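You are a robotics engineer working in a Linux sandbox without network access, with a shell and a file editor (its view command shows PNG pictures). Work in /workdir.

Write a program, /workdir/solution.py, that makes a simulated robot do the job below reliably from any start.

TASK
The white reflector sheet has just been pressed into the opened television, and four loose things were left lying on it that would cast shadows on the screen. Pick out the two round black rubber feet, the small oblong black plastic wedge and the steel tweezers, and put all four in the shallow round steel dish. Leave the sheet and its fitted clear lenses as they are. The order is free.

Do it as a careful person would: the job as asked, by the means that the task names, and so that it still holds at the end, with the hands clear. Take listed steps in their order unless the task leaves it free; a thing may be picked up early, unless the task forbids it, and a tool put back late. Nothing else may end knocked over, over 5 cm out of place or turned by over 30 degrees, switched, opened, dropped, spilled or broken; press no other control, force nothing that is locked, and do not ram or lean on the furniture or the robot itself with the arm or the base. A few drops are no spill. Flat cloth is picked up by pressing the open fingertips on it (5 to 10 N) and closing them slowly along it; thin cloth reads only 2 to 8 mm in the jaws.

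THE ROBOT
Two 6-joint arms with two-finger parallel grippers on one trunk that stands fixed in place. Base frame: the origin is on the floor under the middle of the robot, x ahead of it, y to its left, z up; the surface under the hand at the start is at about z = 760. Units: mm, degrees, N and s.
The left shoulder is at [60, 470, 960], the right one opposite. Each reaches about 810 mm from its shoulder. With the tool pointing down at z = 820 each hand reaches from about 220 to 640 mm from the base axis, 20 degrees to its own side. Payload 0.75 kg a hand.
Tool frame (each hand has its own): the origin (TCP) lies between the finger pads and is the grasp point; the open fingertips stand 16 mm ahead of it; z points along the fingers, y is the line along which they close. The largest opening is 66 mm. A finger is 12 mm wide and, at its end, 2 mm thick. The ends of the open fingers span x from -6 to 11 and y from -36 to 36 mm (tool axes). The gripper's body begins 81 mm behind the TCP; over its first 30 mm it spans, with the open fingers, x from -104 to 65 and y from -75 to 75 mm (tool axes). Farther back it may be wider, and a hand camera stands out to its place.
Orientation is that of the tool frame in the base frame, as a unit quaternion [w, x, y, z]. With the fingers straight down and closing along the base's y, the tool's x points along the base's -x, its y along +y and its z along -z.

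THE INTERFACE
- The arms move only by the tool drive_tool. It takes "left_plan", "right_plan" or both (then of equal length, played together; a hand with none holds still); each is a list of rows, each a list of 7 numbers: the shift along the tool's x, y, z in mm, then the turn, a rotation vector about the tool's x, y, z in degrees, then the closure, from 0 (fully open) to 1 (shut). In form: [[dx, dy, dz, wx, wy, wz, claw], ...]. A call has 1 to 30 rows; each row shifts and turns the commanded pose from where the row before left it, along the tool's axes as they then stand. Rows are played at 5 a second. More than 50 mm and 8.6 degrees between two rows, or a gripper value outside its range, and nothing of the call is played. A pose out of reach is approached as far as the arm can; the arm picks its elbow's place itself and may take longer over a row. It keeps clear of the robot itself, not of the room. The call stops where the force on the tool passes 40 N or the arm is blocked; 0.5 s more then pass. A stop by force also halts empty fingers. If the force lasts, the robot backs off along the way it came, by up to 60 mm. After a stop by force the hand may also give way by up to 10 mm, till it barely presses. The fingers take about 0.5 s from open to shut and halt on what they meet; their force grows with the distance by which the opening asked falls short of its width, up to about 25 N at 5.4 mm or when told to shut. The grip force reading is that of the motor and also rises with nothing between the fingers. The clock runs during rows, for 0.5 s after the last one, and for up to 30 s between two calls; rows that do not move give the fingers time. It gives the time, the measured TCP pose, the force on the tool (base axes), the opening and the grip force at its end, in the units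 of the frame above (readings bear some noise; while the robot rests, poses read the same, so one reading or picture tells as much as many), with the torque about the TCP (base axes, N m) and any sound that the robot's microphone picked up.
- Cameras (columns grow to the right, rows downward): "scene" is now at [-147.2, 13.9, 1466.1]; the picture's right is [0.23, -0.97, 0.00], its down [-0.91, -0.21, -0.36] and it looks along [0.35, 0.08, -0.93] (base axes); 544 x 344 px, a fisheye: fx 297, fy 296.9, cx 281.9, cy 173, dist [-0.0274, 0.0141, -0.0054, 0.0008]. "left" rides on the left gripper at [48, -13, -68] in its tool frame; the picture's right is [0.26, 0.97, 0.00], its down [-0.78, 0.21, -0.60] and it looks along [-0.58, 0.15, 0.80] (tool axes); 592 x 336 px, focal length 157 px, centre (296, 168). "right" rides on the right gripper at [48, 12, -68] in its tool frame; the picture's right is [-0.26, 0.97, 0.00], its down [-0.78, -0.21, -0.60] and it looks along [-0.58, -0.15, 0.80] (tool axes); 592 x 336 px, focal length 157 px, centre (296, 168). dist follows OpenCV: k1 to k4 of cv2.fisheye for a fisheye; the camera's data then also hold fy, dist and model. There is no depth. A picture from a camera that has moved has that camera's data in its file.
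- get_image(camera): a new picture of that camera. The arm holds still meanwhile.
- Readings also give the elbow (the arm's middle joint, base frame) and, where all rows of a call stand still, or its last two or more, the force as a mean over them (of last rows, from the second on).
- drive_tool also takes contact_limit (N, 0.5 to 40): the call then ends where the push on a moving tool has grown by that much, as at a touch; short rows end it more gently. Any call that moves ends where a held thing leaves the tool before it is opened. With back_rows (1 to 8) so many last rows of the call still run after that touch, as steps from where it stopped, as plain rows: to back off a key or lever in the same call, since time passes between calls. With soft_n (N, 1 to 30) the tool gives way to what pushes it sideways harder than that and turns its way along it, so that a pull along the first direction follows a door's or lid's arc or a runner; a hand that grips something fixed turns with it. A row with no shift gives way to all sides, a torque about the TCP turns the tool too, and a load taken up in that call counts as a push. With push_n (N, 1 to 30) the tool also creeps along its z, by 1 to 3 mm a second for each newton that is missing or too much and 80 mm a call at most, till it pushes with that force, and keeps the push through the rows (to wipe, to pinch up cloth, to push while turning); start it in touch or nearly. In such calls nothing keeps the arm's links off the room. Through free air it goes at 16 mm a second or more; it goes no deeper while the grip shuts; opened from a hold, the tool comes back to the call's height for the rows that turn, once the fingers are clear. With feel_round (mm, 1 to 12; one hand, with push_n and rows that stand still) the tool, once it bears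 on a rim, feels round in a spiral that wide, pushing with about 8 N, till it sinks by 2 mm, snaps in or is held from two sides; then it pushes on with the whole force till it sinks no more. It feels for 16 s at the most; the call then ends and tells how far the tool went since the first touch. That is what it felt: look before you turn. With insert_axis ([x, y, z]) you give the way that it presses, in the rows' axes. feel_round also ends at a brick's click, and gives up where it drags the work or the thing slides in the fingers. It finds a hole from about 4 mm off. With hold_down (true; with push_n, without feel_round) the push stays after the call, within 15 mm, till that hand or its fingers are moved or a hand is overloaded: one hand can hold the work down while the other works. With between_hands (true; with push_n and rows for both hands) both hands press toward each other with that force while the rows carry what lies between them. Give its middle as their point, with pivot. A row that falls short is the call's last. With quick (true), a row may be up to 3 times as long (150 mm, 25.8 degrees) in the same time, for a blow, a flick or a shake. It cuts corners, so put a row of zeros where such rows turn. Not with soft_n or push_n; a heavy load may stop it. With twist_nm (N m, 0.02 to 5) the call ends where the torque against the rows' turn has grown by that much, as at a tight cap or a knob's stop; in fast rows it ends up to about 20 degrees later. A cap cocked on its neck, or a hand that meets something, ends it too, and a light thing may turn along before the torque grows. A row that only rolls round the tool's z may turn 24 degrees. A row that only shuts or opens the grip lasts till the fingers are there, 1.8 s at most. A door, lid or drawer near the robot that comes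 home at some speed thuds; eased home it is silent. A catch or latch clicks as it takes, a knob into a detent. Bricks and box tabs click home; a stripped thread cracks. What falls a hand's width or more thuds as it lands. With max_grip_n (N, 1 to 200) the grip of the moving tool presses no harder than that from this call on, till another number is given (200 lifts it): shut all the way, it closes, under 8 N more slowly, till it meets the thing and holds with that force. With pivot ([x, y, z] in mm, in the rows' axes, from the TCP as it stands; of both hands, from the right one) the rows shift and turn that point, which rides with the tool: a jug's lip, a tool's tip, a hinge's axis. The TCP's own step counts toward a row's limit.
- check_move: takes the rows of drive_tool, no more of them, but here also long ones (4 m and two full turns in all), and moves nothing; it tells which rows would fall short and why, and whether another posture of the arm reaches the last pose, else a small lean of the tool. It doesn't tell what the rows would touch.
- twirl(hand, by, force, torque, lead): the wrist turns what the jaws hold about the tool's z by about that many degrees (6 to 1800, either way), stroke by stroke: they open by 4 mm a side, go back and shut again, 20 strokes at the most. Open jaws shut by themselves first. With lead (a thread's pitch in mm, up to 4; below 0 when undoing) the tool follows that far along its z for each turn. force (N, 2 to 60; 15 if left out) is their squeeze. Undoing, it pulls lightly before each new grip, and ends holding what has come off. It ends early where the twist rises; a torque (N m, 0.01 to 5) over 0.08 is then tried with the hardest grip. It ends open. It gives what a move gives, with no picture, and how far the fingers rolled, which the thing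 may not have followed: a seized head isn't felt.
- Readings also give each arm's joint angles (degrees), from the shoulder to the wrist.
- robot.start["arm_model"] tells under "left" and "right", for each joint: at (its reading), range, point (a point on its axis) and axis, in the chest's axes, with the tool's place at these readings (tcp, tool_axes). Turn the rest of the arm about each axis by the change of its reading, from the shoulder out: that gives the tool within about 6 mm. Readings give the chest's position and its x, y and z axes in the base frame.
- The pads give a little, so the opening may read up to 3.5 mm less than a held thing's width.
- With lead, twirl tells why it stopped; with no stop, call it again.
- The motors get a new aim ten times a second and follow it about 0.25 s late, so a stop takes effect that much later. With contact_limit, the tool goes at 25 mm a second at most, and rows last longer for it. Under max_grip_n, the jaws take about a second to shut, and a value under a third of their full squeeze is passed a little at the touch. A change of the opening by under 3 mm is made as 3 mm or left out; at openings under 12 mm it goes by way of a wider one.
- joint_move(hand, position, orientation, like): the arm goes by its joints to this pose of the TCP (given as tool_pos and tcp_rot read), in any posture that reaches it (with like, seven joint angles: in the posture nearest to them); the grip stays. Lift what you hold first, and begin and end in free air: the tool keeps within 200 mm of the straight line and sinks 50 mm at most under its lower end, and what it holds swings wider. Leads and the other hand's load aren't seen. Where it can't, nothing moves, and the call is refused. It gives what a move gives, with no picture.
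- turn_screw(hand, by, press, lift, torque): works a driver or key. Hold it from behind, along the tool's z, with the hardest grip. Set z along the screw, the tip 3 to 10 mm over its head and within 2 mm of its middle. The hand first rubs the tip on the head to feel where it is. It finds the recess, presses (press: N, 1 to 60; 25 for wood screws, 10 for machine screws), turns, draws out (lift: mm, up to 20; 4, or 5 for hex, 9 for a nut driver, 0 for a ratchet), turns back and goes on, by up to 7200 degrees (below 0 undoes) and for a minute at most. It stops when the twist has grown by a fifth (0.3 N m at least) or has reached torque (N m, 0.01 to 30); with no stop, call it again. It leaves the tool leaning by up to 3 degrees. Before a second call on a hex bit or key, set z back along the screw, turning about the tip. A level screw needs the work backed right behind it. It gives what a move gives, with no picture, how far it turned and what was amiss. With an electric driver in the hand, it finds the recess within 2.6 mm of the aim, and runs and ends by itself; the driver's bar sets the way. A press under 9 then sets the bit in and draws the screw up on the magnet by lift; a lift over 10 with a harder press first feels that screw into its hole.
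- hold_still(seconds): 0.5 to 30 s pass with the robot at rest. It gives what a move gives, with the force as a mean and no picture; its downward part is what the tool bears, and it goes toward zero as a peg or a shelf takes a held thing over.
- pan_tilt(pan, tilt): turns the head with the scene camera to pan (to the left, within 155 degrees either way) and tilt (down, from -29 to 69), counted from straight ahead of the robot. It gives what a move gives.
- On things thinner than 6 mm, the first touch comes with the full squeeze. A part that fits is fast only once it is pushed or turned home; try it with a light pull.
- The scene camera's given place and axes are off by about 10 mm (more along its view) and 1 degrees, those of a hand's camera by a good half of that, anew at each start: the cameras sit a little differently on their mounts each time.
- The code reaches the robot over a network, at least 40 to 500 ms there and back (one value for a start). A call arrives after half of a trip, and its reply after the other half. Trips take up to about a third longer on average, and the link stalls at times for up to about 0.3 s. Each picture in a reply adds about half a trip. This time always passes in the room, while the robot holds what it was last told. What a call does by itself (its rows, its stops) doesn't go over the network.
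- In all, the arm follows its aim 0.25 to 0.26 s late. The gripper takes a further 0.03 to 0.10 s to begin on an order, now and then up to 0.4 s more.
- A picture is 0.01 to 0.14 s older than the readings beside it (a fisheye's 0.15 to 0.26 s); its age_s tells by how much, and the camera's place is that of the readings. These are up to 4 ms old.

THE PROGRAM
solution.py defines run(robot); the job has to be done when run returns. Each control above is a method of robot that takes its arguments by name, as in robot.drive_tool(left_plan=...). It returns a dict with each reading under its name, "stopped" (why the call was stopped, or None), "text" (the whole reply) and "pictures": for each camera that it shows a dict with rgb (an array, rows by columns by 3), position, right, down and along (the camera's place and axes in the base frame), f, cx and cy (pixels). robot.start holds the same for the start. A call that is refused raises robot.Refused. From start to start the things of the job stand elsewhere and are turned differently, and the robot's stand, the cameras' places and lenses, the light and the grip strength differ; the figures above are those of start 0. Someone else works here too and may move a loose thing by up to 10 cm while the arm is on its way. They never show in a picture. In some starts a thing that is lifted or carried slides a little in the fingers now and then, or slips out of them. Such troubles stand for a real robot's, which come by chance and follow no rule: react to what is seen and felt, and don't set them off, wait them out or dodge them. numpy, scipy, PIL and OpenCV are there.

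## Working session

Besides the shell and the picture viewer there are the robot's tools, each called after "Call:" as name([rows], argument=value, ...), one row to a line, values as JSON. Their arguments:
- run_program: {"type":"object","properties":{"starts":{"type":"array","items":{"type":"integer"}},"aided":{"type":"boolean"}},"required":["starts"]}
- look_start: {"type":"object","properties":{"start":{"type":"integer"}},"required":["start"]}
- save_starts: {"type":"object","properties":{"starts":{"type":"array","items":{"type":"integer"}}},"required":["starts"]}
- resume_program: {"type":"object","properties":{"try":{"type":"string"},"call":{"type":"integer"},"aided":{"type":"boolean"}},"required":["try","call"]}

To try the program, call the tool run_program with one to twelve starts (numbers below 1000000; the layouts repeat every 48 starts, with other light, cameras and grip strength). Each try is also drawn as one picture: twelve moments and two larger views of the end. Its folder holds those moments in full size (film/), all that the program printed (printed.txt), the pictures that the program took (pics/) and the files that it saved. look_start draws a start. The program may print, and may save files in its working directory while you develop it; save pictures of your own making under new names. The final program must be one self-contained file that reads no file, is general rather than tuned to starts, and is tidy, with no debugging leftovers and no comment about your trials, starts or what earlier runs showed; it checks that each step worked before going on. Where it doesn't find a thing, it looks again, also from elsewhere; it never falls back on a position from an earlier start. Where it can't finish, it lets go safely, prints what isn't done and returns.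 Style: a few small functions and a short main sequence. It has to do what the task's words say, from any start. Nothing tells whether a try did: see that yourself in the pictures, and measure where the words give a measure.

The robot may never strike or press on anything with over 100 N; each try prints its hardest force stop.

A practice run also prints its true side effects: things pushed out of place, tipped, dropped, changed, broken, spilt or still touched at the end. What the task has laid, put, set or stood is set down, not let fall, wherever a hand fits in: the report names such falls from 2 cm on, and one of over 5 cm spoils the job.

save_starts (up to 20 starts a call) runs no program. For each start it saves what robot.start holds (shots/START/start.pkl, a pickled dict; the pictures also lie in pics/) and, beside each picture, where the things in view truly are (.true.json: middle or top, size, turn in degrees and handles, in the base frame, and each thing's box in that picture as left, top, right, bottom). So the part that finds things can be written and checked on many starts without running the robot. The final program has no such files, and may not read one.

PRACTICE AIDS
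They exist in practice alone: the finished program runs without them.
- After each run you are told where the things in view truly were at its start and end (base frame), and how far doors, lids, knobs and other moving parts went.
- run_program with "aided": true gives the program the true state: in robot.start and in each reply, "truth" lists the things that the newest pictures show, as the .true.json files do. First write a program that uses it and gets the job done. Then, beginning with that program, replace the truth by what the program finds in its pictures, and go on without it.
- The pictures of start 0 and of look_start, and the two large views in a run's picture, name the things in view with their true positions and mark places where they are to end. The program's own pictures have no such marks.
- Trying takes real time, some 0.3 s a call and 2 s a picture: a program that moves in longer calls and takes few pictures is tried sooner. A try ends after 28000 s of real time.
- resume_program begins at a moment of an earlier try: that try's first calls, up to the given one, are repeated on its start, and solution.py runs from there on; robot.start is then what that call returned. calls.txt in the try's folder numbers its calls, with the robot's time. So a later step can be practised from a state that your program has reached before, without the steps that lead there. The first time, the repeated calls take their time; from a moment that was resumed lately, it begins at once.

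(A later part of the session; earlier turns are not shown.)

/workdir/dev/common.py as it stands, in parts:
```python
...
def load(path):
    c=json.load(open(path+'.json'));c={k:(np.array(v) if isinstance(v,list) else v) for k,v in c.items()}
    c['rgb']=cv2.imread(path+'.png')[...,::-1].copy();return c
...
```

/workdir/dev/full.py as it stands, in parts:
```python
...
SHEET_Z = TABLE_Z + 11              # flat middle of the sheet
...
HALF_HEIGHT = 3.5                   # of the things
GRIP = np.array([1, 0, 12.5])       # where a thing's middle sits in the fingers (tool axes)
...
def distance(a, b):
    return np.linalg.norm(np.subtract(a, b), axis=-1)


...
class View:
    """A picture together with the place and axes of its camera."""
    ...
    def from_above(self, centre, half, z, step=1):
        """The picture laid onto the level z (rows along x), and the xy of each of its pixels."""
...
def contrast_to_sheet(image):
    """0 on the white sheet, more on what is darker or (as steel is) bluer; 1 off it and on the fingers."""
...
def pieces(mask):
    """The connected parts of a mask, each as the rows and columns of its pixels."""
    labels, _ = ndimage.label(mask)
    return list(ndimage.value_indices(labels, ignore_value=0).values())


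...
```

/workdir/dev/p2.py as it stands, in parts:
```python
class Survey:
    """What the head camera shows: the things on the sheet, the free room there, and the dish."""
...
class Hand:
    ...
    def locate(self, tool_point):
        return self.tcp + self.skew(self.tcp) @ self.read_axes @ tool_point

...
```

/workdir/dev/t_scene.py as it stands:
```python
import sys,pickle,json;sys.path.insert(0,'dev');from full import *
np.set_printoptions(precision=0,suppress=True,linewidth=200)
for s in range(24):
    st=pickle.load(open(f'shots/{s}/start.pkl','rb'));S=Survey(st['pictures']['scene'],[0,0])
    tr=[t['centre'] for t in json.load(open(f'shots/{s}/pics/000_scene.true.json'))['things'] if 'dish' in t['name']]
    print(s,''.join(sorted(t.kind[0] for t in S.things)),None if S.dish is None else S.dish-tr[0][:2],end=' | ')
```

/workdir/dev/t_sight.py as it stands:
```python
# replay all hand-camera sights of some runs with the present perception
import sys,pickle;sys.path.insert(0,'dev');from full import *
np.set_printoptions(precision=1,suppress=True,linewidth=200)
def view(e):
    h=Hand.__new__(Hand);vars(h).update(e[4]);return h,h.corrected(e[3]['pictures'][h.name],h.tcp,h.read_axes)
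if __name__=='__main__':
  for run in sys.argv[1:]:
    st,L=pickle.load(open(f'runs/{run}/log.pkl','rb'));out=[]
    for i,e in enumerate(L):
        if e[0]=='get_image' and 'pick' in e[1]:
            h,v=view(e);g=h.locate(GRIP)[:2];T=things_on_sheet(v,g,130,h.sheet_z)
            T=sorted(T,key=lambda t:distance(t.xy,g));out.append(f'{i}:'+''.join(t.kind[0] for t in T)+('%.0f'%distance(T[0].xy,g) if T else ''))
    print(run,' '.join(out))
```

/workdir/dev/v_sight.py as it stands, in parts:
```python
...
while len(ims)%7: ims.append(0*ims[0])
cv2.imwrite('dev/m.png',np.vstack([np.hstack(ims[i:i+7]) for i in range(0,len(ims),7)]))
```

Call:
run_program(starts=[1,2,3,5], aided=true)

```text
start 1: the program ran to its end; ended at 110 s after 96 calls; force stops 0; side effects: black wedge was dropped, not set down; black plastic wedge was let fall 6 cm into its place; picture: runs/019_start1/film.png
truly, at the start (base frame, mm): black plastic wedge middle [441.0, -50.0, 776.0], turned -82.0 degrees; steel screw dish middle [431.0, -352.0, 774.0], turned -123.0 degrees; rubber foot middle [450.0, -1.0, 776.0], turned -90.0 degrees; rubber foot middle [450.0, 40.0, 775.0], turned -89.0 degrees; steel tweezers middle [439.0, 92.0, 773.0], turned -4.0 degrees; sprung leg of the steel tweezers middle [438.0, 92.0, 776.0], turned to 3.4 degrees (shut 0.0, open 4.0); white reflector sheet middle [451.0, 199.0, 782.0], its own corners [[251.0, 548.0, 809.0], [251.0, -148.0, 809.0], [652.0, -148.0, 808.0], [652.0, 548.0, 808.0]], 100% lying open; opened television middle [450.0, 198.0, 788.0], turned -90.0 degrees; red probe of the LED tester middle [600.0, -273.0, 766.0], turned -98.0 degrees; heart pattern blanket middle [635.0, 93.0, 761.0], its own corners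 [[260.0, 583.0, 761.0], [260.0, -365.0, 761.0], [1010.0, -365.0, 761.0], [1010.0, 432.0, 761.0]], 100% lying open; black probe of the LED tester middle [630.0, -273.0, 766.0], turned -98.0 degrees
truly, at the end (base frame, mm): black plastic wedge middle [345.0, -220.0, 766.0], turned -138.0 degrees; steel screw dish middle [431.0, -352.0, 774.0], turned -123.0 degrees; rubber foot middle [473.0, -227.0, 767.0], turned -111.0 degrees; rubber foot middle [359.0, -244.0, 766.0], turned -108.0 degrees; steel tweezers middle [440.0, 93.0, 773.0], turned -4.0 degrees; white reflector sheet middle [452.0, 200.0, 783.0], its own corners [[251.0, 548.0, 808.0], [253.0, -148.0, 808.0], [653.0, -147.0, 810.0], [652.0, 549.0, 809.0]], 100% lying open; opened television middle [450.0, 199.0, 788.0], turned -90.0 degrees; black lead of the multimeter middle [399.0, 588.0, 746.0]; red lead of the multimeter middle [439.0, 589.0, 758.0]; red probe of the LED tester middle [600.0, -273.0, 766.0], turned -98.0 degrees; black probe of the LED tester middle [630.0, -273.0, 766.0], turned -98.0 degrees; sprung leg of the steel tweezers middle [440.0, 93.0, 777.0], turned to 3.4 degrees (shut 0.0, open 4.0)
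truly, parts that move: sprung leg of the steel tweezers turns from 0 (shut) to 4 (open) degrees: 3.4 at the start, 3.4 to 3.4 on the way, 3.4 at the end; top drawer of the chest slides from 0 (shut) to 380 (open) mm: 0 at the start, 0 to 0 on the way, 0 at the end
wedge [ 349. -212.] [ 345. -220.] [0]
foot [ 480. -224.] [ 473. -227.] [15, 1]
foot [ 365. -238.] [ 359. -244.] [15, 1]

start 2: the program ran to its end; ended at 107 s after 99 calls; force stops 0; side effects: black wedge was dropped, not set down; black plastic wedge was let fall 6 cm into its place; picture: runs/019_start2/film.png
truly, at the start (base frame, mm): black plastic wedge middle [442.0, -50.0, 777.0], turned -82.0 degrees; steel screw dish middle [366.0, -301.0, 774.0], turned -99.0 degrees; rubber foot middle [450.0, 0.0, 776.0], turned -90.0 degrees; rubber foot middle [450.0, 40.0, 775.0], turned -88.0 degrees; steel tweezers middle [439.0, 92.0, 773.0], turned -4.0 degrees; red probe of the LED tester middle [600.0, -272.0, 766.0], turned -98.0 degrees; black probe of the LED tester middle [630.0, -272.0, 766.0], turned -98.0 degrees; sprung leg of the steel tweezers middle [438.0, 92.0, 776.0], turned to 3.4 degrees (shut 0.0, open 4.0); white reflector sheet middle [451.0, 199.0, 782.0], its own corners [[251.0, 548.0, 809.0], [251.0, -148.0, 809.0], [652.0, -148.0, 808.0], [652.0, 548.0, 808.0]], 100% lying open; opened television middle [450.0, 198.0, 788.0], turned -90.0 degrees
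truly, at the end (base frame, mm): black plastic wedge middle [484.0, -350.0, 766.0], turned -162.0 degrees; steel screw dish middle [366.0, -301.0, 774.0], turned -99.0 degrees; rubber foot middle [509.0, -281.0, 766.0], turned -122.0 degrees; rubber foot middle [505.0, -249.0, 766.0], turned -102.0 degrees; white reflector sheet middle [451.0, 201.0, 783.0], its own corners [[251.0, 550.0, 809.0], [250.0, -146.0, 809.0], [651.0, -147.0, 808.0], [652.0, 549.0, 808.0]], 100% lying open; opened television middle [450.0, 199.0, 788.0], turned -90.0 degrees; black lead of the multimeter middle [399.0, 588.0, 746.0]; red lead of the multimeter middle [439.0, 589.0, 758.0]; red probe of the LED tester middle [600.0, -272.0, 766.0], turned -98.0 degrees; black probe of the LED tester middle [630.0, -272.0, 766.0], turned -98.0 degrees; sprung leg of the steel tweezers middle [438.0, 93.0, 777.0], turned to 3.4 degrees (shut 0.0, open 4.0)
truly, parts that move: sprung leg of the steel tweezers turns from 0 (shut) to 4 (open) degrees: 3.4 at the start, 3.3 to 3.4 on the way, 3.4 at the end; top drawer of the chest slides from 0 (shut) to 380 (open) mm: 0 at the start, 0 to 0 on the way, 0 at the end
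wedge [ 491. -352.] [ 484. -351.] [0]
foot [ 513. -280.] [ 509. -281.] [0, 1]
foot [ 511. -247.] [ 505. -249.] [0, 0]

start 3: the program crashed; ended at 108 s after 90 calls; force stops 0; side effects: black wedge was dropped, not set down; black plastic wedge was let fall 7 cm into its place; picture: runs/019_start3/film.png
truly, at the start (base frame, mm): black plastic wedge middle [441.0, -50.0, 777.0], turned -83.0 degrees; steel screw dish middle [439.0, -335.0, 774.0], turned 61.0 degrees; rubber foot middle [450.0, 0.0, 776.0], turned -90.0 degrees; rubber foot middle [450.0, 40.0, 775.0], turned -87.0 degrees; steel tweezers middle [439.0, 92.0, 773.0], turned -4.0 degrees; sprung leg of the steel tweezers middle [438.0, 92.0, 776.0], turned to 3.4 degrees (shut 0.0, open 4.0); red probe of the LED tester middle [600.0, -272.0, 766.0], turned -98.0 degrees; white reflector sheet middle [451.0, 199.0, 782.0], its own corners [[251.0, 548.0, 809.0], [251.0, -148.0, 809.0], [652.0, -148.0, 808.0], [652.0, 548.0, 808.0]], 100% lying open; opened television middle [450.0, 198.0, 788.0], turned -90.0 degrees; black probe of the LED tester middle [630.0, -272.0, 766.0], turned -98.0 degrees
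truly, at the end (base frame, mm): steel screw dish middle [439.0, -335.0, 774.0], turned 61.0 degrees; rubber foot middle [450.0, 1.0, 777.0], turned -89.0 degrees; rubber foot middle [351.0, -322.0, 770.0], turned -123.0 degrees; sprung leg of the steel tweezers middle [439.0, 94.0, 777.0], turned to 3.4 degrees (shut 0.0, open 4.0); white reflector sheet middle [451.0, 201.0, 783.0], its own corners [[251.0, 550.0, 809.0], [251.0, -146.0, 809.0], [651.0, -146.0, 809.0], [651.0, 549.0, 808.0]], 100% lying open; opened television middle [450.0, 199.0, 788.0], turned -90.0 degrees; heart pattern blanket middle [635.0, 93.0, 761.0], its own corners [[260.0, 583.0, 761.0], [260.0, -365.0, 761.0], [1010.0, -365.0, 761.0], [1010.0, 432.0, 761.0]], 100% lying open; black lead of the multimeter middle [399.0, 588.0, 746.0]; red lead of the multimeter middle [439.0, 589.0, 758.0]; black stand foot of the television middle [714.0, 329.0, 768.0], turned -164.0 degrees; red probe of the LED tester middle [600.0, -272.0, 766.0], turned -98.0 degrees; black probe of the LED tester middle [630.0, -272.0, 766.0], turned -98.0 degrees
truly, parts that move: sprung leg of the steel tweezers turns from 0 (shut) to 4 (open) degrees: 3.4 at the start, 3.3 to 3.4 on the way, 3.4 at the end; top drawer of the chest slides from 0 (shut) to 380 (open) mm: 0 at the start, 0 to 0 on the way, 0 at the end
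wedge [ 357. -255.] [ 354. -257.] [0]
foot [ 359. -315.] [ 351. -322.] [2, 46]
Traceback (most recent call last):
  File "solution.py", line 658, in run
    try: _run(Spy(robot))
         ~~~~^^^^^^^^^^^^
  File "solution.py", line 620, in run
    pick(right, thing)
    ~~~~^^^^^^^^^^^^^^
  File "solution.py", line 475, in pick
    thing, others = sight(hand, thing, 45)
                    ~~~~~^^^^^^^^^^^^^^^^^
  File "solution.py", line 438, in sight
    raise Setback(f"the {thing.kind} is not where it was")
<run_path>.Setback: the tweezers is not where it was

start 5: the program ran to its end; ended at 108 s after 97 calls; force stops 0; side effects: black wedge was dropped, not set down; black plastic wedge was let fall 8 cm into its place; picture: runs/019_start5/film.png
truly, at the start (base frame, mm): black plastic wedge middle [441.0, -50.0, 776.0], turned -84.0 degrees; steel screw dish middle [390.0, -222.0, 774.0], turned -4.0 degrees; rubber foot middle [450.0, 40.0, 775.0], turned -89.0 degrees; steel tweezers middle [439.0, 92.0, 773.0], turned -4.0 degrees; sprung leg of the steel tweezers middle [438.0, 92.0, 776.0], turned to 3.4 degrees (shut 0.0, open 4.0); white reflector sheet middle [451.0, 199.0, 782.0], its own corners [[251.0, 548.0, 809.0], [251.0, -148.0, 809.0], [652.0, -148.0, 808.0], [652.0, 548.0, 808.0]], 100% lying open; opened television middle [450.0, 198.0, 788.0], turned -90.0 degrees; heart pattern blanket middle [635.0, 93.0, 761.0], its own corners [[260.0, 583.0, 761.0], [260.0, -365.0, 761.0], [1010.0, -365.0, 761.0], [1010.0, 432.0, 761.0]], 100% lying open; red probe of the LED tester middle [600.0, -273.0, 766.0], turned -98.0 degrees; black probe of the LED tester middle [630.0, -273.0, 766.0], turned -98.0 degrees
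truly, at the end (base frame, mm): black plastic wedge middle [346.0, -299.0, 766.0], turned -151.0 degrees; steel screw dish middle [390.0, -222.0, 774.0], turned -4.0 degrees; rubber foot middle [488.0, -297.0, 766.0], turned -111.0 degrees; rubber foot middle [474.0, -319.0, 768.0], turned -122.0 degrees; steel tweezers middle [438.0, 92.0, 773.0], turned -4.0 degrees; white reflector sheet middle [451.0, 200.0, 782.0], its own corners [[251.0, 549.0, 809.0], [250.0, -146.0, 809.0], [651.0, -147.0, 808.0], [652.0, 549.0, 808.0]], 100% lying open; opened television middle [450.0, 198.0, 788.0], turned -90.0 degrees; black lead of the multimeter middle [399.0, 588.0, 746.0]; red probe of the multimeter middle [423.0, 604.0, 764.0], turned 0.0 degrees; red lead of the multimeter middle [439.0, 589.0, 758.0]; red probe of the LED tester middle [600.0, -273.0, 766.0], turned -98.0 degrees; black probe of the LED tester middle [630.0, -273.0, 766.0], turned -98.0 degrees; sprung leg of the steel tweezers middle [438.0, 92.0, 776.0], turned to 3.4 degrees (shut 0.0, open 4.0)
truly, parts that move: sprung leg of the steel tweezers turns from 0 (shut) to 4 (open) degrees: 3.4 at the start, 3.3 to 3.4 on the way, 3.4 at the end; top drawer of the chest slides from 0 (shut) to 380 (open) mm: 0 at the start, 0 to 0 on the way, 0 at the end
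wedge [ 353. -305.] [ 346. -299.] [0]
foot [ 495. -304.] [ 485. -295.] [39, 1]
foot [ 481. -326.] [ 474. -319.] [1, 22]
```

```bash
cd /workdir; cat > dev/v_stray.py <<'EOF'
import sys,pickle;sys.path.insert(0,'dev');from full import *
from t_sight import view
rows=[]
for run in sys.argv[1:]:
    st,L=pickle.load(open(f'runs/{run}/log.pkl','rb'));ims=[]
    for i,e in enumerate(L):
        if e[0]=='get_image' and e[1]==['look']:
            h,v=view(e);g=h.locate(GRIP)[:2];im,grid=v.from_above(g,130,h.sheet_z-11+HALF_HEIGHT)
            o=(255*(im[...,::-1]/255)**.6).astype(np.uint8).copy();cv2.putText(o,str(i),(3,14),0,.5,(0,200,0),2);ims.append(o)
    ims+= [0*ims[0]]*(6-len(ims));rows.append(np.hstack(ims))
cv2.imwrite('dev/m.png',np.vstack(rows))
rows=[]
for run in sys.argv[1:]:
    st,L=pickle.load(open(f'runs/{run}/log.pkl','rb'))
    S=[View(e[3]['pictures']['scene']).from_above((450,-230),(200,200),765)[0] for e in L if e[0]=='get_image' and e[2]['camera']=='scene']
    d=np.abs(np.log(cv2.GaussianBlur(S[-1],(0,0),3)+10)-np.log(cv2.GaussianBlur(S[1],(0,0),3)+10))
    rows.append(np.vstack([255*(S[-1][...,::-1]/255)**.6,np.clip(d[...,::-1]*500,0,255)]).astype(np.uint8))
cv2.imwrite('dev/m1.png',np.hstack(rows))
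EOF
python3 dev/v_stray.py 019_start1 019_start2 019_start3 019_start5
```

```text
(no output)
```

View /workdir/dev/m.png

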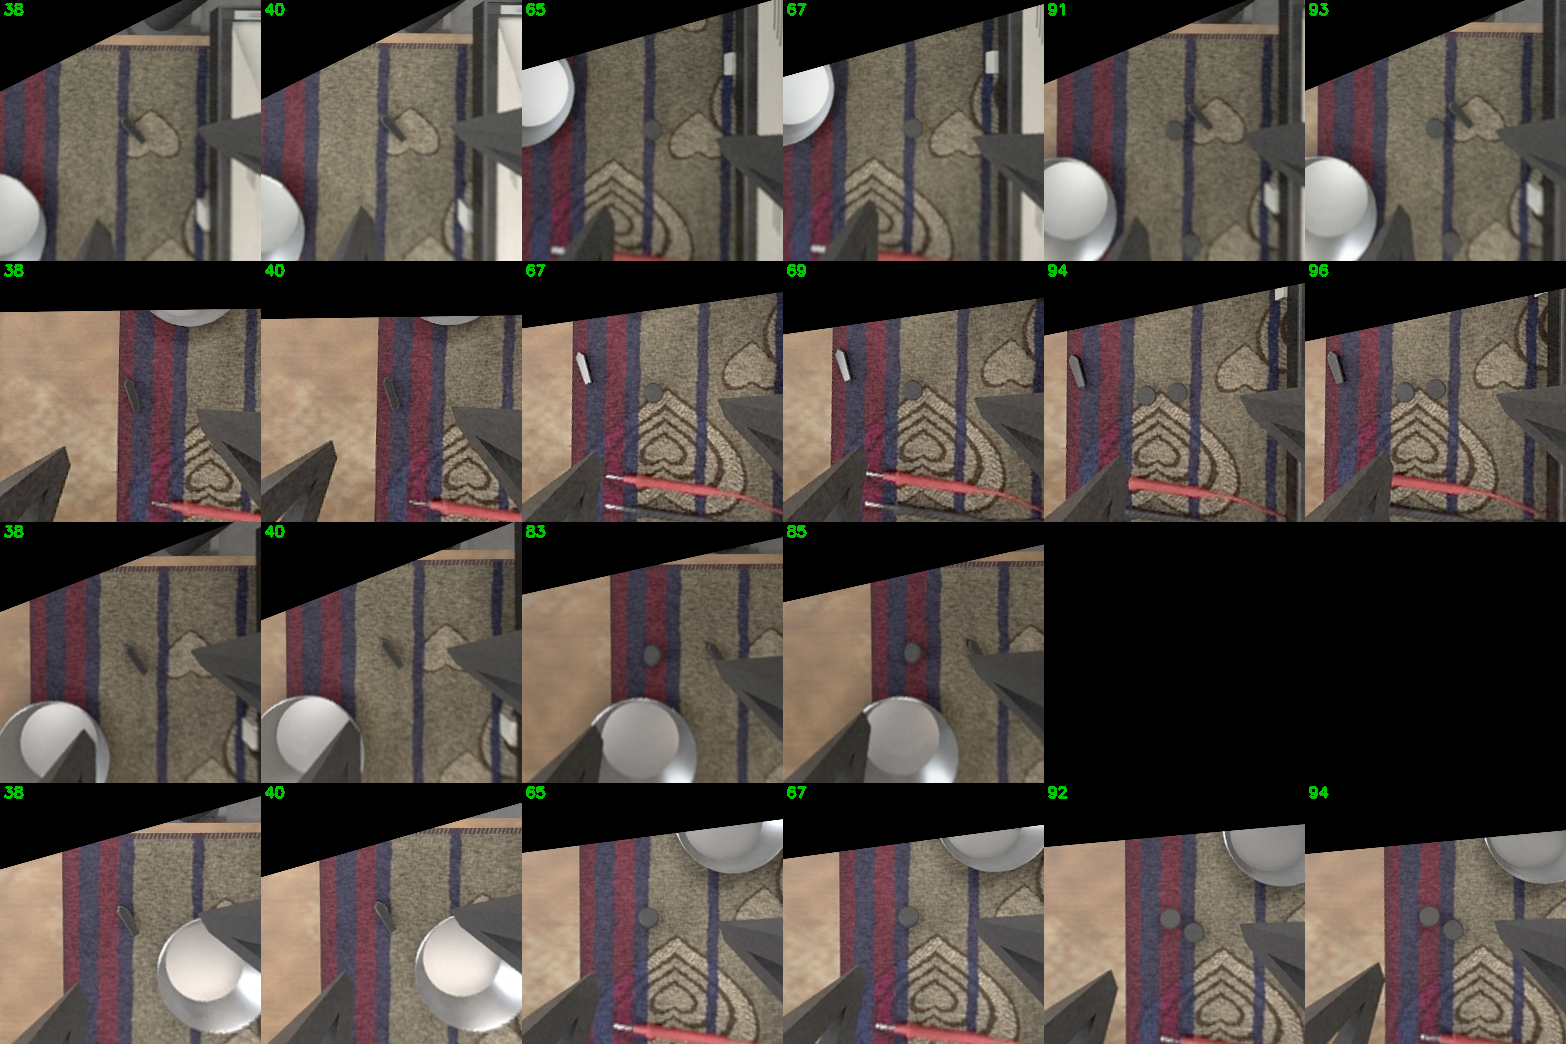

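View /workdir/dev/m1.png

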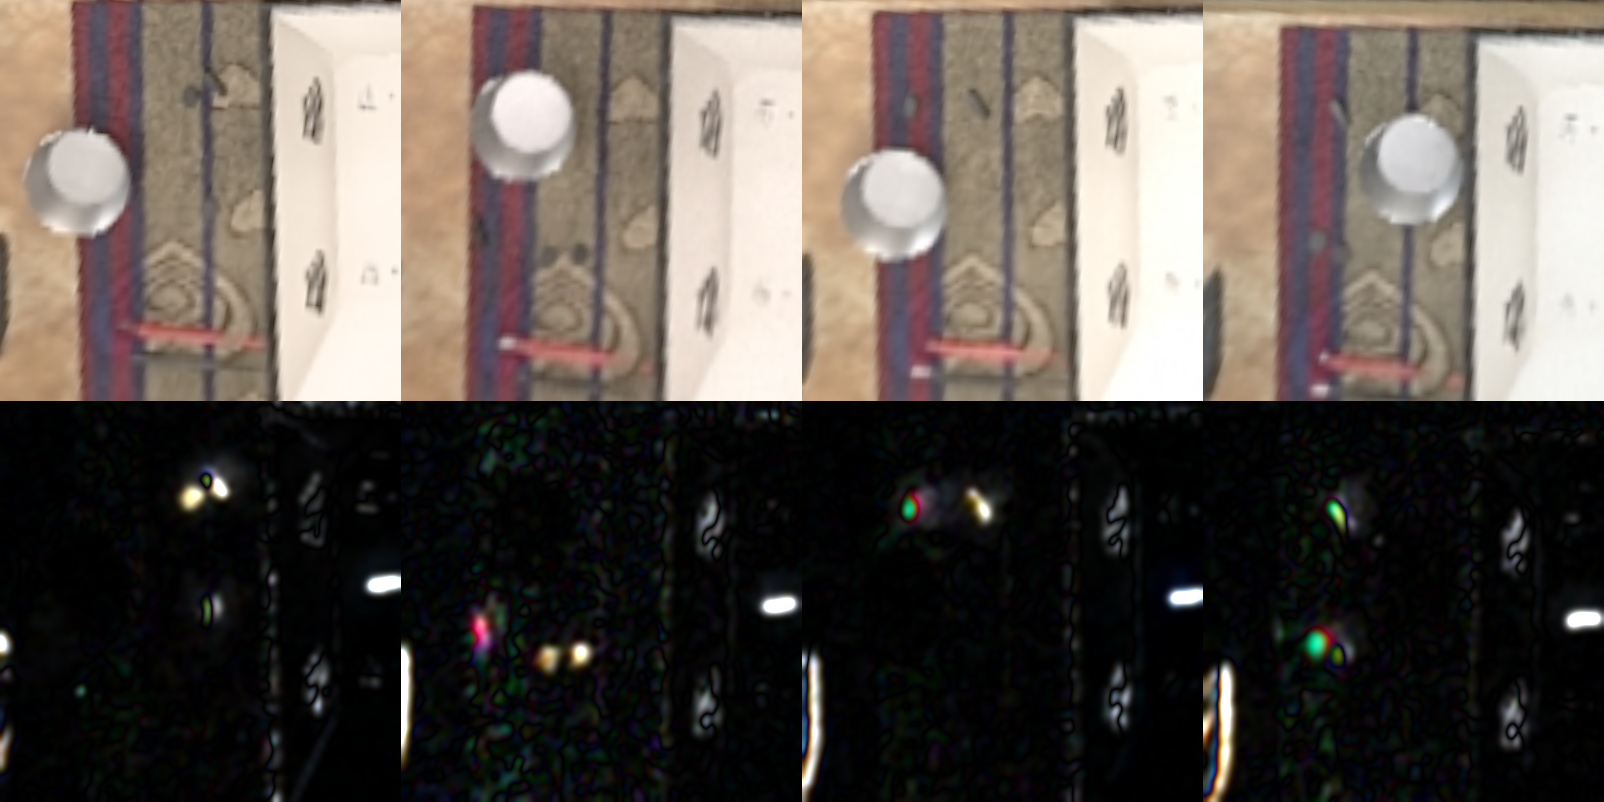

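```bash
cd /workdir; python3 dev/lg.py 019_start3 40 90 | cut -c1-190 | grep -v "touch\|/lower"; python3 dev/t_scene.py; cat > dev/t_surveys.py <<'EOF'
import sys,pickle;sys.path.insert(0,'dev');from full import *
NAME={'black plastic wedge':'w','rubber foot':'f','steel tweezers':'t'}
for run in sys.argv[1:]:
    st,L=pickle.load(open(f'runs/{run}/log.pkl','rb'));out=[]
    for i,e in enumerate(L):
        if e[0]=='get_image' and e[2]['camera']=='scene':
            S=Survey(e[3]['pictures']['scene'],[0,0]);got=''.join(sorted(t.kind[0] for t in S.things))
            tv=[t for t in st['truth'] if t['name']=='opened television'][0]['centre']
            true=''.join(sorted(NAME[t['name']] for t in e[3]['truth'] if t['name'] in NAME and t['centre'][1]>tv[1]-360))
            out.append(f'{i}:{got}'+('' if got==true else f'(!{true})')+('' if S.dish is not None else 'NODISH'))
    print(run,' '.join(out))
EOF
echo; python3 dev/t_surveys.py 019_start3 018_start1 018_start2 018_start3 018_start4
```

```text
40 PIC right look 772.9 W[354,-257,766] D[439,-335,774] F[449,0,776] F[448,41,775]
41 52 r survey/park/go [ 328.1 -328.5  995.6] lag [-2.8  1.  -6.9] r [-0.3  1.   0.2] F [ 0.5  1.3 -9.8] g 65.9  
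42 PIC scene survey None W[354,-257,766] D[439,-335,774] F[449,0,776] F[448,41,775]
43 56 r pick/go [447.2  38.3 882.9] lag [ 1.1 -0.8  3. ] r [-0.1 -0.  -0.4] F [-19.6 -26.3  -3.6] g 65.9  
44 PIC right pick/sight/look 772.9 D[439,-335,774] F[449,0,776] F[448,41,775] T[439,93,773]
45 57 r pick/go [449.5  42.2 853.6] lag [2.9 0.8 8.7] r [ 0.2 -0.4 -0.4] F [5.2 5.3 6.2] g 65.9  
46 PIC right pick/follow/sight/look 772.9 D[439,-335,774] F[449,0,776] F[448,41,775] T[439,93,773]
51 PIC right pick/straddle/follow/sight/look 772.9 D[439,-335,774] F[449,0,776] F[448,41,775] T[439,93,773]
57 PIC right pick/straddle/follow/sight/look 774.0 D[439,-335,774] F[450,1,776] F[449,42,775] T[440,94,773]
58 71 r pick/straddle/rise [448.2  44.4 795.4] lag [ -3.1  -5.7 -28.2] r [-2.3  1.4  0.2] F [ 5.7  6.7 -8.6] g 41.9  
59 73 r pick/straddle/rise [448.6  44.6 826.2] lag [ -2.7  -5.5 -28.1] r [-2.5  1.5  0.2] F [-1.1 -2.  -9. ] g 41.9  
69 PIC right pick/straddle/follow/sight/look 774.0 D[439,-335,774] F[450,1,776] F[449,42,775] T[440,94,773]
75 PIC right pick/straddle/follow/sight/look 773.8 D[439,-335,774] F[451,1,775] F[449,42,775] T[440,94,773]
76 90 r pick/fingers [450.4  43.6 791. ] lag [ 5.8 -0.8  7.2] r [ 0.1 -0.6 -0.2] F [3.9 4.8 6. ] g 17.0  
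77 92 r pick/rise [448.7  46.6 797.3] lag [ -1.7  -5.5 -26. ] r [-2.3  1.3 -0. ] F [ 5.7  7.6 -8.5] g 17.0  
78 93 r pick/rise [449.  47. 865.] lag [ -1.4  -5.1 -26.9] r [-2.3  1.4 -0.1] F [-1.4 -2.7 -9. ] g 17.0  
79 97 r go [ 360.9 -312.5  856.9] lag [ 0.7  1.6 -4.4] r [0.1 0.5 0.2] F [12.8  8.1 -6.8] g 17.0  
80 99 r fingers [ 359.5 -313.9  856.7] lag [-0.7  0.2 -4.6] r [-0.1  0.9  0.2] F [ 8.5  5.  -4.7] g 65.6  
81 PIC right  None W[354,-257,766] D[439,-335,774] F[450,1,777] F[351,-322,770]
82 100 r go [ 353.1 -319.6  877. ] lag [ 1.2  1.9 -4.3] r [-0.   0.6  0.4] F [12.4  7.1 -4.9] g 65.6  
83 PIC right look 773.8 W[354,-257,766] D[439,-335,774] F[450,1,777] F[351,-322,770]
84 102 r go [ 355.4 -318.6  853.6] lag [3.5 2.9 7.3] r [ 0.6 -0.5  0.3] F [1.7 1.  7.2] g 65.6  
85 PIC right look 773.8 W[354,-257,766] D[439,-335,774] F[450,1,777] F[351,-322,770]
86 104 r survey/park/go [ 331.3 -331.2  998.3] lag [ 0.4 -1.7 -4.2] r [-0.3  1.2 -0.1] F [ 1.  -0.1 -9. ] g 65.6  
87 PIC scene survey None W[354,-257,766] D[439,-335,774] F[450,1,777] F[351,-322,770]
88 107 r pick/go [397.7  85.7 875. ] lag [ 3.7 -9.7  5.2] r [-0.9  1.8  0.5] F [ -5.3 -26.3   7.9] g 65.6  
89 PIC right pick/sight/look 773.8 D[439,-335,774] F[450,1,777] F[351,-322,770]
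0 fftw [-26.   6.] | 1 fftw [-15.  14.] | 2 fftw [-4.  1.] | 3 fftw [1. 3.] | 4 fftw [-8. -3.] | 5 fftw [ 6. -6.] | 6 fftw [-2.  3.] | 7 fftw [-8.  8.] | 8 fftw [16. 13.] | 9 fftw [ 28. -24.] | 10 fftw [ -9. -18.] | 11 fftw [ 41. -16.] | 12 fftw [-24.  11.] | 13 fftw [ 17. -16.] | 14 fftw [-21.   9.] | 15 fftw [ 13. -11.] | 16 fftw [-14.  -3.] | 17 fftw [25.  6.] | 18 fftw [  3. -14.] | 19 fftw [-23.  -3.] | 20 fftw [12.  5.] | 21 fftw [ 47. -22.] | 22 fftw [12. -2.] | 23 fftw [-17. -17.] | 
019_start3 3:fftw 15:ftw(!fftw) 42:fft(!ff) 87:ft(!f)
018_start1 3:fftw 15:fftw 55:fft 94:ft 133:t 174:t 195:
018_start2 3:fftw 15:fftw 56:fft 97:ft 160:ft 226:ft 291:ft 341:t(!) 380:t 423:
018_start3 3:fftw 15:ftw(!fftw) 55:fft(!ff) 96:ft 137:t 177:t 207:t 248:
018_start4 3:fftw 15:fftw 54:fft 97:fft 136:fft(!ft) 140:fft(!ft) 144:fft(!ft) 148:fft(!ft) 152:fft(!ft) 156:fft(!ft) 160:fft(!ft) 164:fft(!ft) 168:fft(!ft) 172:fft(!ft)
```

```bash
cd /workdir; cat > dev/v_survey.py <<'EOF'
import sys,pickle;sys.path.insert(0,'dev');from full import *
ims=[]
for a in sys.argv[1:]:
    run,idx=a.split(':');st,L=pickle.load(open(f'runs/{run}/log.pkl','rb'))
    for i in map(int,idx.split(',')):
        p=L[i][3]['pictures']['scene'];S=Survey(p,[0,0]);im,grid=S.view.from_above((450,110),330,SHEET_Z+HALF_HEIGHT);c=contrast_to_sheet(im)
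        o=np.vstack([im[100:560,:,::-1],np.dstack([c[100:560]*255]*3)]).clip(0,255).astype(np.uint8).copy()
        for t in S.things:
            p=(t.xy-grid[0,0]-[100,0])[::-1].astype(int);cv2.putText(o,t.kind[0],tuple(map(int,p)),0,.6,(0,0,255),2)
        cv2.putText(o,a,(3,14),0,.5,(0,200,0),2);ims.append(o)
while len(ims)%3: ims.append(0*ims[0])
cv2.imwrite('dev/m.png',np.vstack([np.hstack(ims[i:i+3]) for i in range(0,len(ims),3)]))
EOF
python3 dev/v_survey.py 018_start3:3,15 018_start4:136
```

```text
(no output)
```

View /workdir/dev/m.png

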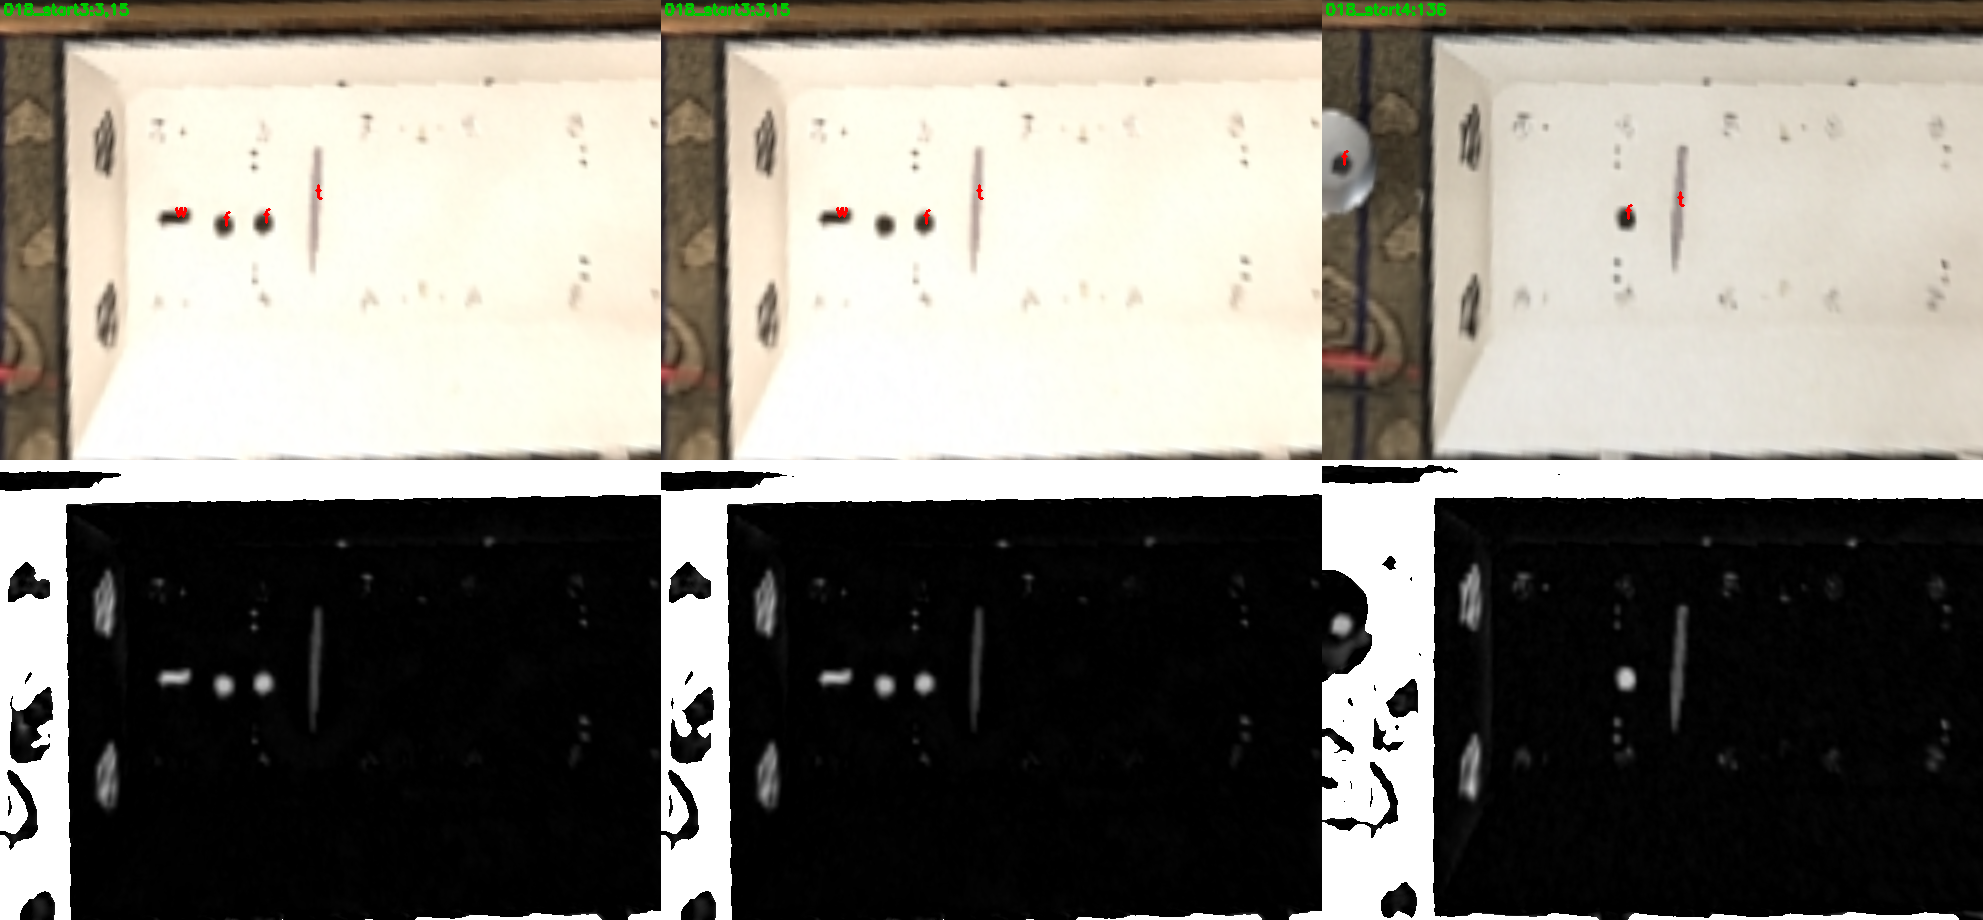

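```bash
cd /workdir; cat > dev/t_stats.py <<'EOF'
import sys,pickle,json,glob;sys.path.insert(0,'dev');from full import *
from t_sight import view
from multiprocessing import Pool
NAME={'black plastic wedge':'wedge','rubber foot':'foot','steel tweezers':'tweezers'}
def feats(c,grid):
    cores=np.zeros(c.shape,bool);out=[]
    for part in pieces((c>.2)&(c<1)): cores[part]=c[part]>np.clip(.5*np.median(c[part]),.2,.4)
    te=ndimage.distance_transform_edt(c<1)
    for part in pieces(cores):
        if len(part[0])>60:
            P=grid[part];a,b=np.sqrt(np.abs(np.linalg.eigvalsh(np.cov(P.T))))
            out.append((P.mean(0),[b,a,np.percentile(c[part],90),len(P),len(P)/(4*np.pi*a*b),te[tuple(np.mean(part,1).astype(int))]]))
    return out
def job(run):
    rows=[]
    st,L=pickle.load(open(f'runs/{run}/log.pkl','rb'))
    tv=[t for t in st['truth'] if t['name']=='opened television'][0]['centre'];state={}
    for i,e in enumerate(L):
        if e[0]!='get_image': continue
        T=[(NAME[t['name']],np.array(t['centre'][:2])) for t in e[3]['truth'] if t['name'] in NAME]
        T+=[('tweezers',np.array(t['centre'][:2])) for t in e[3]['truth'] if 'sprung' in t['name']]
        if e[2]['camera']=='scene':
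            im,grid=View(e[3]['pictures']['scene']).from_above((450,110),330,SHEET_Z+HALF_HEIGHT);cam='scene';tol=45
        elif 'sight' in e[1]:
            h,v=view(e);im,grid=v.from_above(h.locate(GRIP)[:2],90,h.sheet_z+HALF_HEIGHT);cam='hand';tol=20
        else: continue
        F=[f for f in feats(contrast_to_sheet(im),grid) if f[0][1]>tv[1]-355 and abs(f[0][0]-tv[0])<200]
        # common shift
        sh=min([t[1]-f[0] for t in T for f in F if distance(t[1],f[0])<tol]+[np.zeros(2)],key=lambda s:sum(min([distance(f[0]+s,t[1]) for f in F]+[15]) for t in T)+.05*np.linalg.norm(s))
        for xy,f in F:
            k=[t[0] for t in T if distance(t[1],xy+sh)<(16 if t[0]=='tweezers' else 10)]
            rows.append((cam,k[0] if k else 'other',f,run,i,xy))
    return rows
if __name__=='__main__':
    runs=[r.split('/')[1] for r in glob.glob('runs/*/log.pkl') if r[5:8]>='017']
    R=sum(Pool(6).map(job,runs),[]);pickle.dump(R,open('dev/stats.pkl','wb'))
    np.set_printoptions(precision=2,suppress=True,linewidth=200)
    for cam in('scene','hand'):
        for k in('wedge','foot','tweezers','other'):
            A=np.array([r[2] for r in R if r[0]==cam and r[1]==k]);print(cam,k,len(A));print(np.percentile(A,[0,2,50,98,100],axis=0).T.tolist().__repr__() and np.percentile(A,[0,2,50,98,100],axis=0))
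EOF
nproc; python3 dev/t_stats.py
```

```text
2
scene wedge 36
[[  8.76   3.72   0.71 400.     0.95 103.  ]
 [  8.77   3.73   0.71 400.7    0.96 103.  ]
 [  9.23   4.23   0.79 474.5    0.97 104.16]
 [  9.47   4.4    0.84 495.2    0.99 107.  ]
 [  9.47   4.44   0.85 498.     0.99 107.  ]]
scene foot 117
[[  5.04   4.63   0.71 307.     0.99 112.87]
 [  5.19   4.74   0.71 319.64   0.99 151.34]
 [  5.9    4.96   0.77 370.     1.   181.  ]
 [  6.37   5.27   0.8  392.68   1.   186.91]
 [  6.4    5.27   0.81 395.     1.   188.96]]
scene tweezers 85
[[  25.05    1.68    0.26  514.      0.94  126.  ]
 [  26.94    1.71    0.27  557.48    0.95  128.44]
 [  31.79    2.81    0.36 1108.      0.97  165.51]
 [  33.84    2.95    0.41 1190.64    0.98  171.02]
 [  33.94    2.99    0.42 1199.      0.98  171.11]]
scene other 221
[[   2.42    1.64    0.23   61.      0.78   35.  ]
 [   2.66    1.83    0.31   63.      0.83   35.  ]
 [  16.34    5.4     0.56 1077.      0.97   38.  ]
 [  17.14    5.73    0.76 1166.2     0.99  154.04]
 [  26.31    5.79    0.77 1178.      1.    165.87]]
hand wedge 49
[[  8.94   2.71   0.65 313.     0.91  10.  ]
 [  9.05   2.72   0.65 313.     0.95  10.96]
 [  9.69   3.08   0.88 375.     0.98  48.88]
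 [ 10.56   4.97   0.92 541.6    0.99  63.51]
 [ 10.6    5.65   0.92 580.     0.99  63.53]]
hand foot 174
[[  5.14   2.97   0.78 223.     0.91  10.2 ]
 [  5.23   4.85   0.78 321.92   1.    11.42]
 [  5.53   5.07   0.81 355.     1.    24.06]
 [  6.27   5.31   0.85 404.54   1.    64.95]
 [  6.68   5.4    0.91 410.     1.   140.06]]
hand tweezers 151
[[  30.94    3.04    0.42 1089.      0.71   10.77]
 [  32.01    3.05    0.46 1241.      0.88   12.37]
 [  33.81    3.31    0.62 1386.      0.97   17.  ]
 [  35.42    3.89    0.66 1545.      0.99   73.38]
 [  37.59    3.96    0.67 1598.      0.99   76.84]]
hand other 192
[[  2.49   0.82   0.24  61.     0.36   1.  ]
 [  3.03   0.94   0.29  61.     0.45   1.89]
 [  4.26   2.14   0.48  86.     0.76  13.6 ]
 [ 14.85   4.51   0.72 342.9    0.97 109.05]
 [ 22.1    5.02   0.75 719.     0.99 126.06]]
```

```bash
cd /workdir; python3 - <<'EOF'
import pickle,numpy as np
np.set_printoptions(precision=2,suppress=True,linewidth=200)
R=pickle.load(open('dev/stats.pkl','rb'))
for r in R:
    if r[1]=='other' and r[2][3]>150 and not (r[0]=='scene' and r[2][5]<45): print(r[0],np.array(r[2]),r[3],r[4],r[5])
print(np.percentile([r[2] for r in R if r[0]=='scene' and r[1]=='other' and r[2][5]<45 and r[2][3]>150],[0,50,100],axis=0))
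for r in R:
    if r[0]=='scene' and r[1]=='tweezers' and r[2][2]<.3: print(r[0],np.array(r[2]),r[3],r[4])
EOF
```

```text
scene [ 25.89   1.64   0.26 513.     0.96 156.08] 018_start3 15 [416.32  95.21]
hand [  9.11   3.78   0.51 303.     0.7    4.47] 018_start3 105 [487.17  97.9 ]
hand [  9.1    4.45   0.54 347.     0.68   5.39] 018_start3 112 [485.58  97.11]
hand [  6.99   4.08   0.53 239.     0.67  17.  ] 018_start3 193 [359.39 -68.11]
hand [  5.89   3.42   0.51 169.     0.67  10.  ] 018_start3 216 [361.03 145.55]
hand [  5.55   4.14   0.52 202.     0.7   10.  ] 018_start3 221 [361.12 142.48]
hand [  5.29   3.22   0.56 153.     0.72  28.46] 018_start2 30 [364.22 -64.87]
hand [  6.45   4.42   0.39 185.     0.52  40.16] 018_start2 60 [535.86  40.46]
hand [  6.65   5.02   0.45 196.     0.47  48.27] 018_start2 60 [536.82 -63.77]
scene [  6.07   4.9    0.77 371.     0.99 154.05] 019_start5 3 [468.06   0.09]
hand [  4.62   4.05   0.48 153.     0.65  24.33] 019_start5 30 [364.86 -70.89]
scene [  5.69   5.01   0.76 356.     0.99 154.01] 019_start5 42 [470.06   0.16]
hand [  5.49   4.3    0.4  171.     0.58  20.25] 019_start5 57 [534.75  32.  ]
hand [  7.48   2.1    0.56 166.     0.84   6.32] 019_start5 84 [495.86  87.94]
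hand [  4.87   4.28   0.43 166.     0.63  28.46] 019_start2 30 [361.87 -63.93]
hand [  5.45   4.51   0.4  177.     0.57  18.97] 019_start2 59 [534.86  38.14]
hand [ 22.1    2.62   0.56 719.     0.99  38.21] 018_start4 66 [464.62 136.71]
hand [ 19.2    1.6    0.66 377.     0.98  34.06] 018_start4 68 [471.34 133.69]
hand [  5.87   3.41   0.41 170.     0.68  50.12] 018_start4 73 [535.57 -20.13]
hand [  5.54   4.53   0.43 194.     0.61  48.76] 018_start4 79 [531.05 -17.8 ]
hand [ 20.84   0.96   0.52 236.     0.94 126.06] 019_start1 44 [460.21  87.81]
hand [  8.17   4.35   0.51 297.     0.67   5.  ] 019_start1 78 [488.45  94.09]
hand [  8.74   4.6    0.5  336.     0.66   5.83] 019_start1 83 [486.57  93.39]
scene [  5.98   5.07   0.77 379.     1.   153.  ] 018_start5 3 [468.17  -0.2 ]
scene [  5.78   5.04   0.76 364.     1.   155.  ] 018_start5 55 [471.11   1.18]
hand [  6.43   3.97   0.43 157.     0.49  44.72] 018_start5 59 [537.88 -69.92]
hand [ 15.16   1.2    0.55 175.     0.77   3.61] 018_start1 57 [404.19  91.1 ]
hand [  8.49   3.94   0.52 295.     0.7    5.83] 018_start1 102 [488.21  94.17]
hand [  9.4    4.57   0.52 362.     0.67   6.32] 018_start1 108 [484.7   92.49]
scene [  5.91   5.04   0.76 372.     0.99 153.83] 018_start14 3 [487.65 101.38]
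scene [  5.91   5.04   0.76 372.     0.99 153.83] 017_start14 3 [487.65 101.38]
scene [ 26.31   1.64   0.27 514.     0.95 155.  ] 019_start3 15 [415.42  95.39]
hand [ 10.8    3.58   0.53 321.     0.66   3.61] 019_start3 51 [485.19  97.1 ]
hand [ 10.26   3.98   0.53 342.     0.67   5.39] 019_start3 57 [485.46  97.34]
hand [  9.53   3.4    0.52 279.     0.69   4.  ] 019_start3 69 [486.34  96.72]
hand [  9.69   3.91   0.53 327.     0.69   5.1 ] 019_start3 75 [486.59  97.86]
[[  15.58    4.95    0.48  999.      0.95   35.  ]
 [  16.44    5.47    0.57 1086.      0.97   37.66]
 [  17.35    5.79    0.63 1178.      0.98   39.81]]
scene [ 26.35   1.71   0.28 550.     0.97 157.05] 018_start3 3
scene [ 25.05   1.68   0.28 514.     0.97 157.05] 018_start3 55
scene [ 28.94   1.8    0.27 625.     0.95 163.05] 018_start3 96
scene [ 28.32   1.73   0.27 589.     0.96 164.08] 018_start3 137
scene [ 28.95   2.09   0.29 728.     0.96 171.  ] 018_start3 207
scene [ 27.21   1.79   0.28 585.     0.95 156.  ] 019_start3 3
scene [ 27.22   1.72   0.27 561.     0.95 157.  ] 019_start3 42
scene [ 28.41   1.69   0.26 565.     0.94 161.  ] 019_start3 87
```

```bash
cd /workdir; cat > dev/v_grey.py <<'EOF'
import sys,pickle;sys.path.insert(0,'dev');from full import *
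from t_sight import view
def chroma(im,s):
    l=np.log(cv2.GaussianBlur(im,(0,0),s)+6);return l[...,[0,2]]-l[...,1:2]
rows=[]
for run in sys.argv[1:]:
    st,L=pickle.load(open(f'runs/{run}/log.pkl','rb'));ims=[]
    for i,e in enumerate(L):
        if e[0]=='get_image' and e[1]==['look']:
            h,v=view(e);g=h.locate(GRIP)[:2];im,grid=v.from_above(g,130,h.sheet_z-11+HALF_HEIGHT)
            rgb=v.picture['rgb'].astype(np.float32)
            ref=np.median(chroma(rgb,3)[250:330,90:170].reshape(-1,2),0);ref2=np.median(chroma(rgb,3)[250:330,430:500].reshape(-1,2),0)
            c=chroma(im,1.5)
            print(run,i,ref.round(2),ref2.round(2),np.median(c[126:135,126:135].reshape(-1,2),0).round(2),np.median(c[60:100,150:170].reshape(-1,2),0).round(2))
            n=np.exp(-(distance(c,(ref+ref2)/2)/.13)**2)
            o=np.dstack([n*255]*3).astype(np.uint8).copy();cv2.putText(o,str(i),(3,14),0,.5,(0,200,0),2);ims.append(o)
    ims+= [0*ims[0]]*(6-len(ims));rows.append(np.hstack(ims))
cv2.imwrite('dev/m.png',np.vstack(rows))
EOF
python3 dev/v_grey.py 019_start1 019_start2 019_start3 019_start5
```

```text
019_start1 38 [ 0. -0.] [ 0.  -0.1] [ 0. -0.] [ 0.1 -0.3]
019_start1 40 [ 0. -0.] [ 0.  -0.1] [ 0.  -0.1] [ 0.1 -0.2]
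019_start1 65 [ 0. -0.] [ 0.  -0.1] [ 0. -0.] [ 0.1 -0.3]
019_start1 67 [ 0. -0.] [ 0.  -0.1] [-0.  -0.1] [ 0.1 -0.3]
019_start1 91 [ 0. -0.] [ 0.  -0.1] [-0. -0.] [ 0.1 -0.3]
019_start1 93 [ 0. -0.] [ 0.  -0.1] [-0. -0.] [ 0.1 -0.2]
019_start2 38 [ 0.1 -0.1] [ 0.1 -0.1] [ 0.1 -0. ] [0.9 0.2]
019_start2 40 [ 0.1 -0.1] [ 0.1 -0.1] [ 0.1 -0. ] [0.9 0.2]
019_start2 67 [ 0.1 -0.1] [ 0.1 -0.1] [ 0. -0.] [ 0.1 -0.2]
019_start2 69 [ 0.1 -0.1] [ 0.1 -0.1] [ 0.1 -0. ] [ 0.1 -0.2]
019_start2 94 [ 0.1 -0.1] [ 0.1 -0.1] [ 0. -0.] [ 0.1 -0.2]
019_start2 96 [ 0.1 -0.1] [ 0.1 -0.1] [ 0.1 -0. ] [ 0.1 -0.2]
019_start3 38 [ 0.1 -0.1] [ 0.1 -0.1] [ 0.1 -0.1] [0.1 0. ]
019_start3 40 [ 0.1 -0.1] [ 0.1 -0.1] [ 0.1 -0.1] [0.1 0. ]
019_start3 83 [ 0.1 -0.1] [ 0.1 -0.1] [-0. -0.] [ 0.1 -0.2]
019_start3 85 [ 0.1 -0.1] [ 0.1 -0.1] [-0. -0.] [ 0.1 -0.2]
019_start5 38 [ 0.1 -0.1] [ 0. -0.] [0.1 0. ] [ 0.1 -0.2]
019_start5 40 [ 0.  -0.1] [ 0.1 -0. ] [ 0.1 -0.1] [ 0.1 -0.2]
019_start5 65 [ 0.1 -0.1] [ 0.1 -0.1] [ 0. -0.] [ 0.1 -0.2]
019_start5 67 [ 0.1 -0.1] [ 0.1 -0.1] [ 0. -0.] [ 0.1 -0.2]
019_start5 92 [ 0.1 -0.1] [ 0.1 -0.1] [ 0. -0.] [ 0.1 -0.2]
019_start5 94 [ 0.1 -0.1] [ 0.1 -0.1] [ 0. -0.] [ 0.1 -0.2]
```

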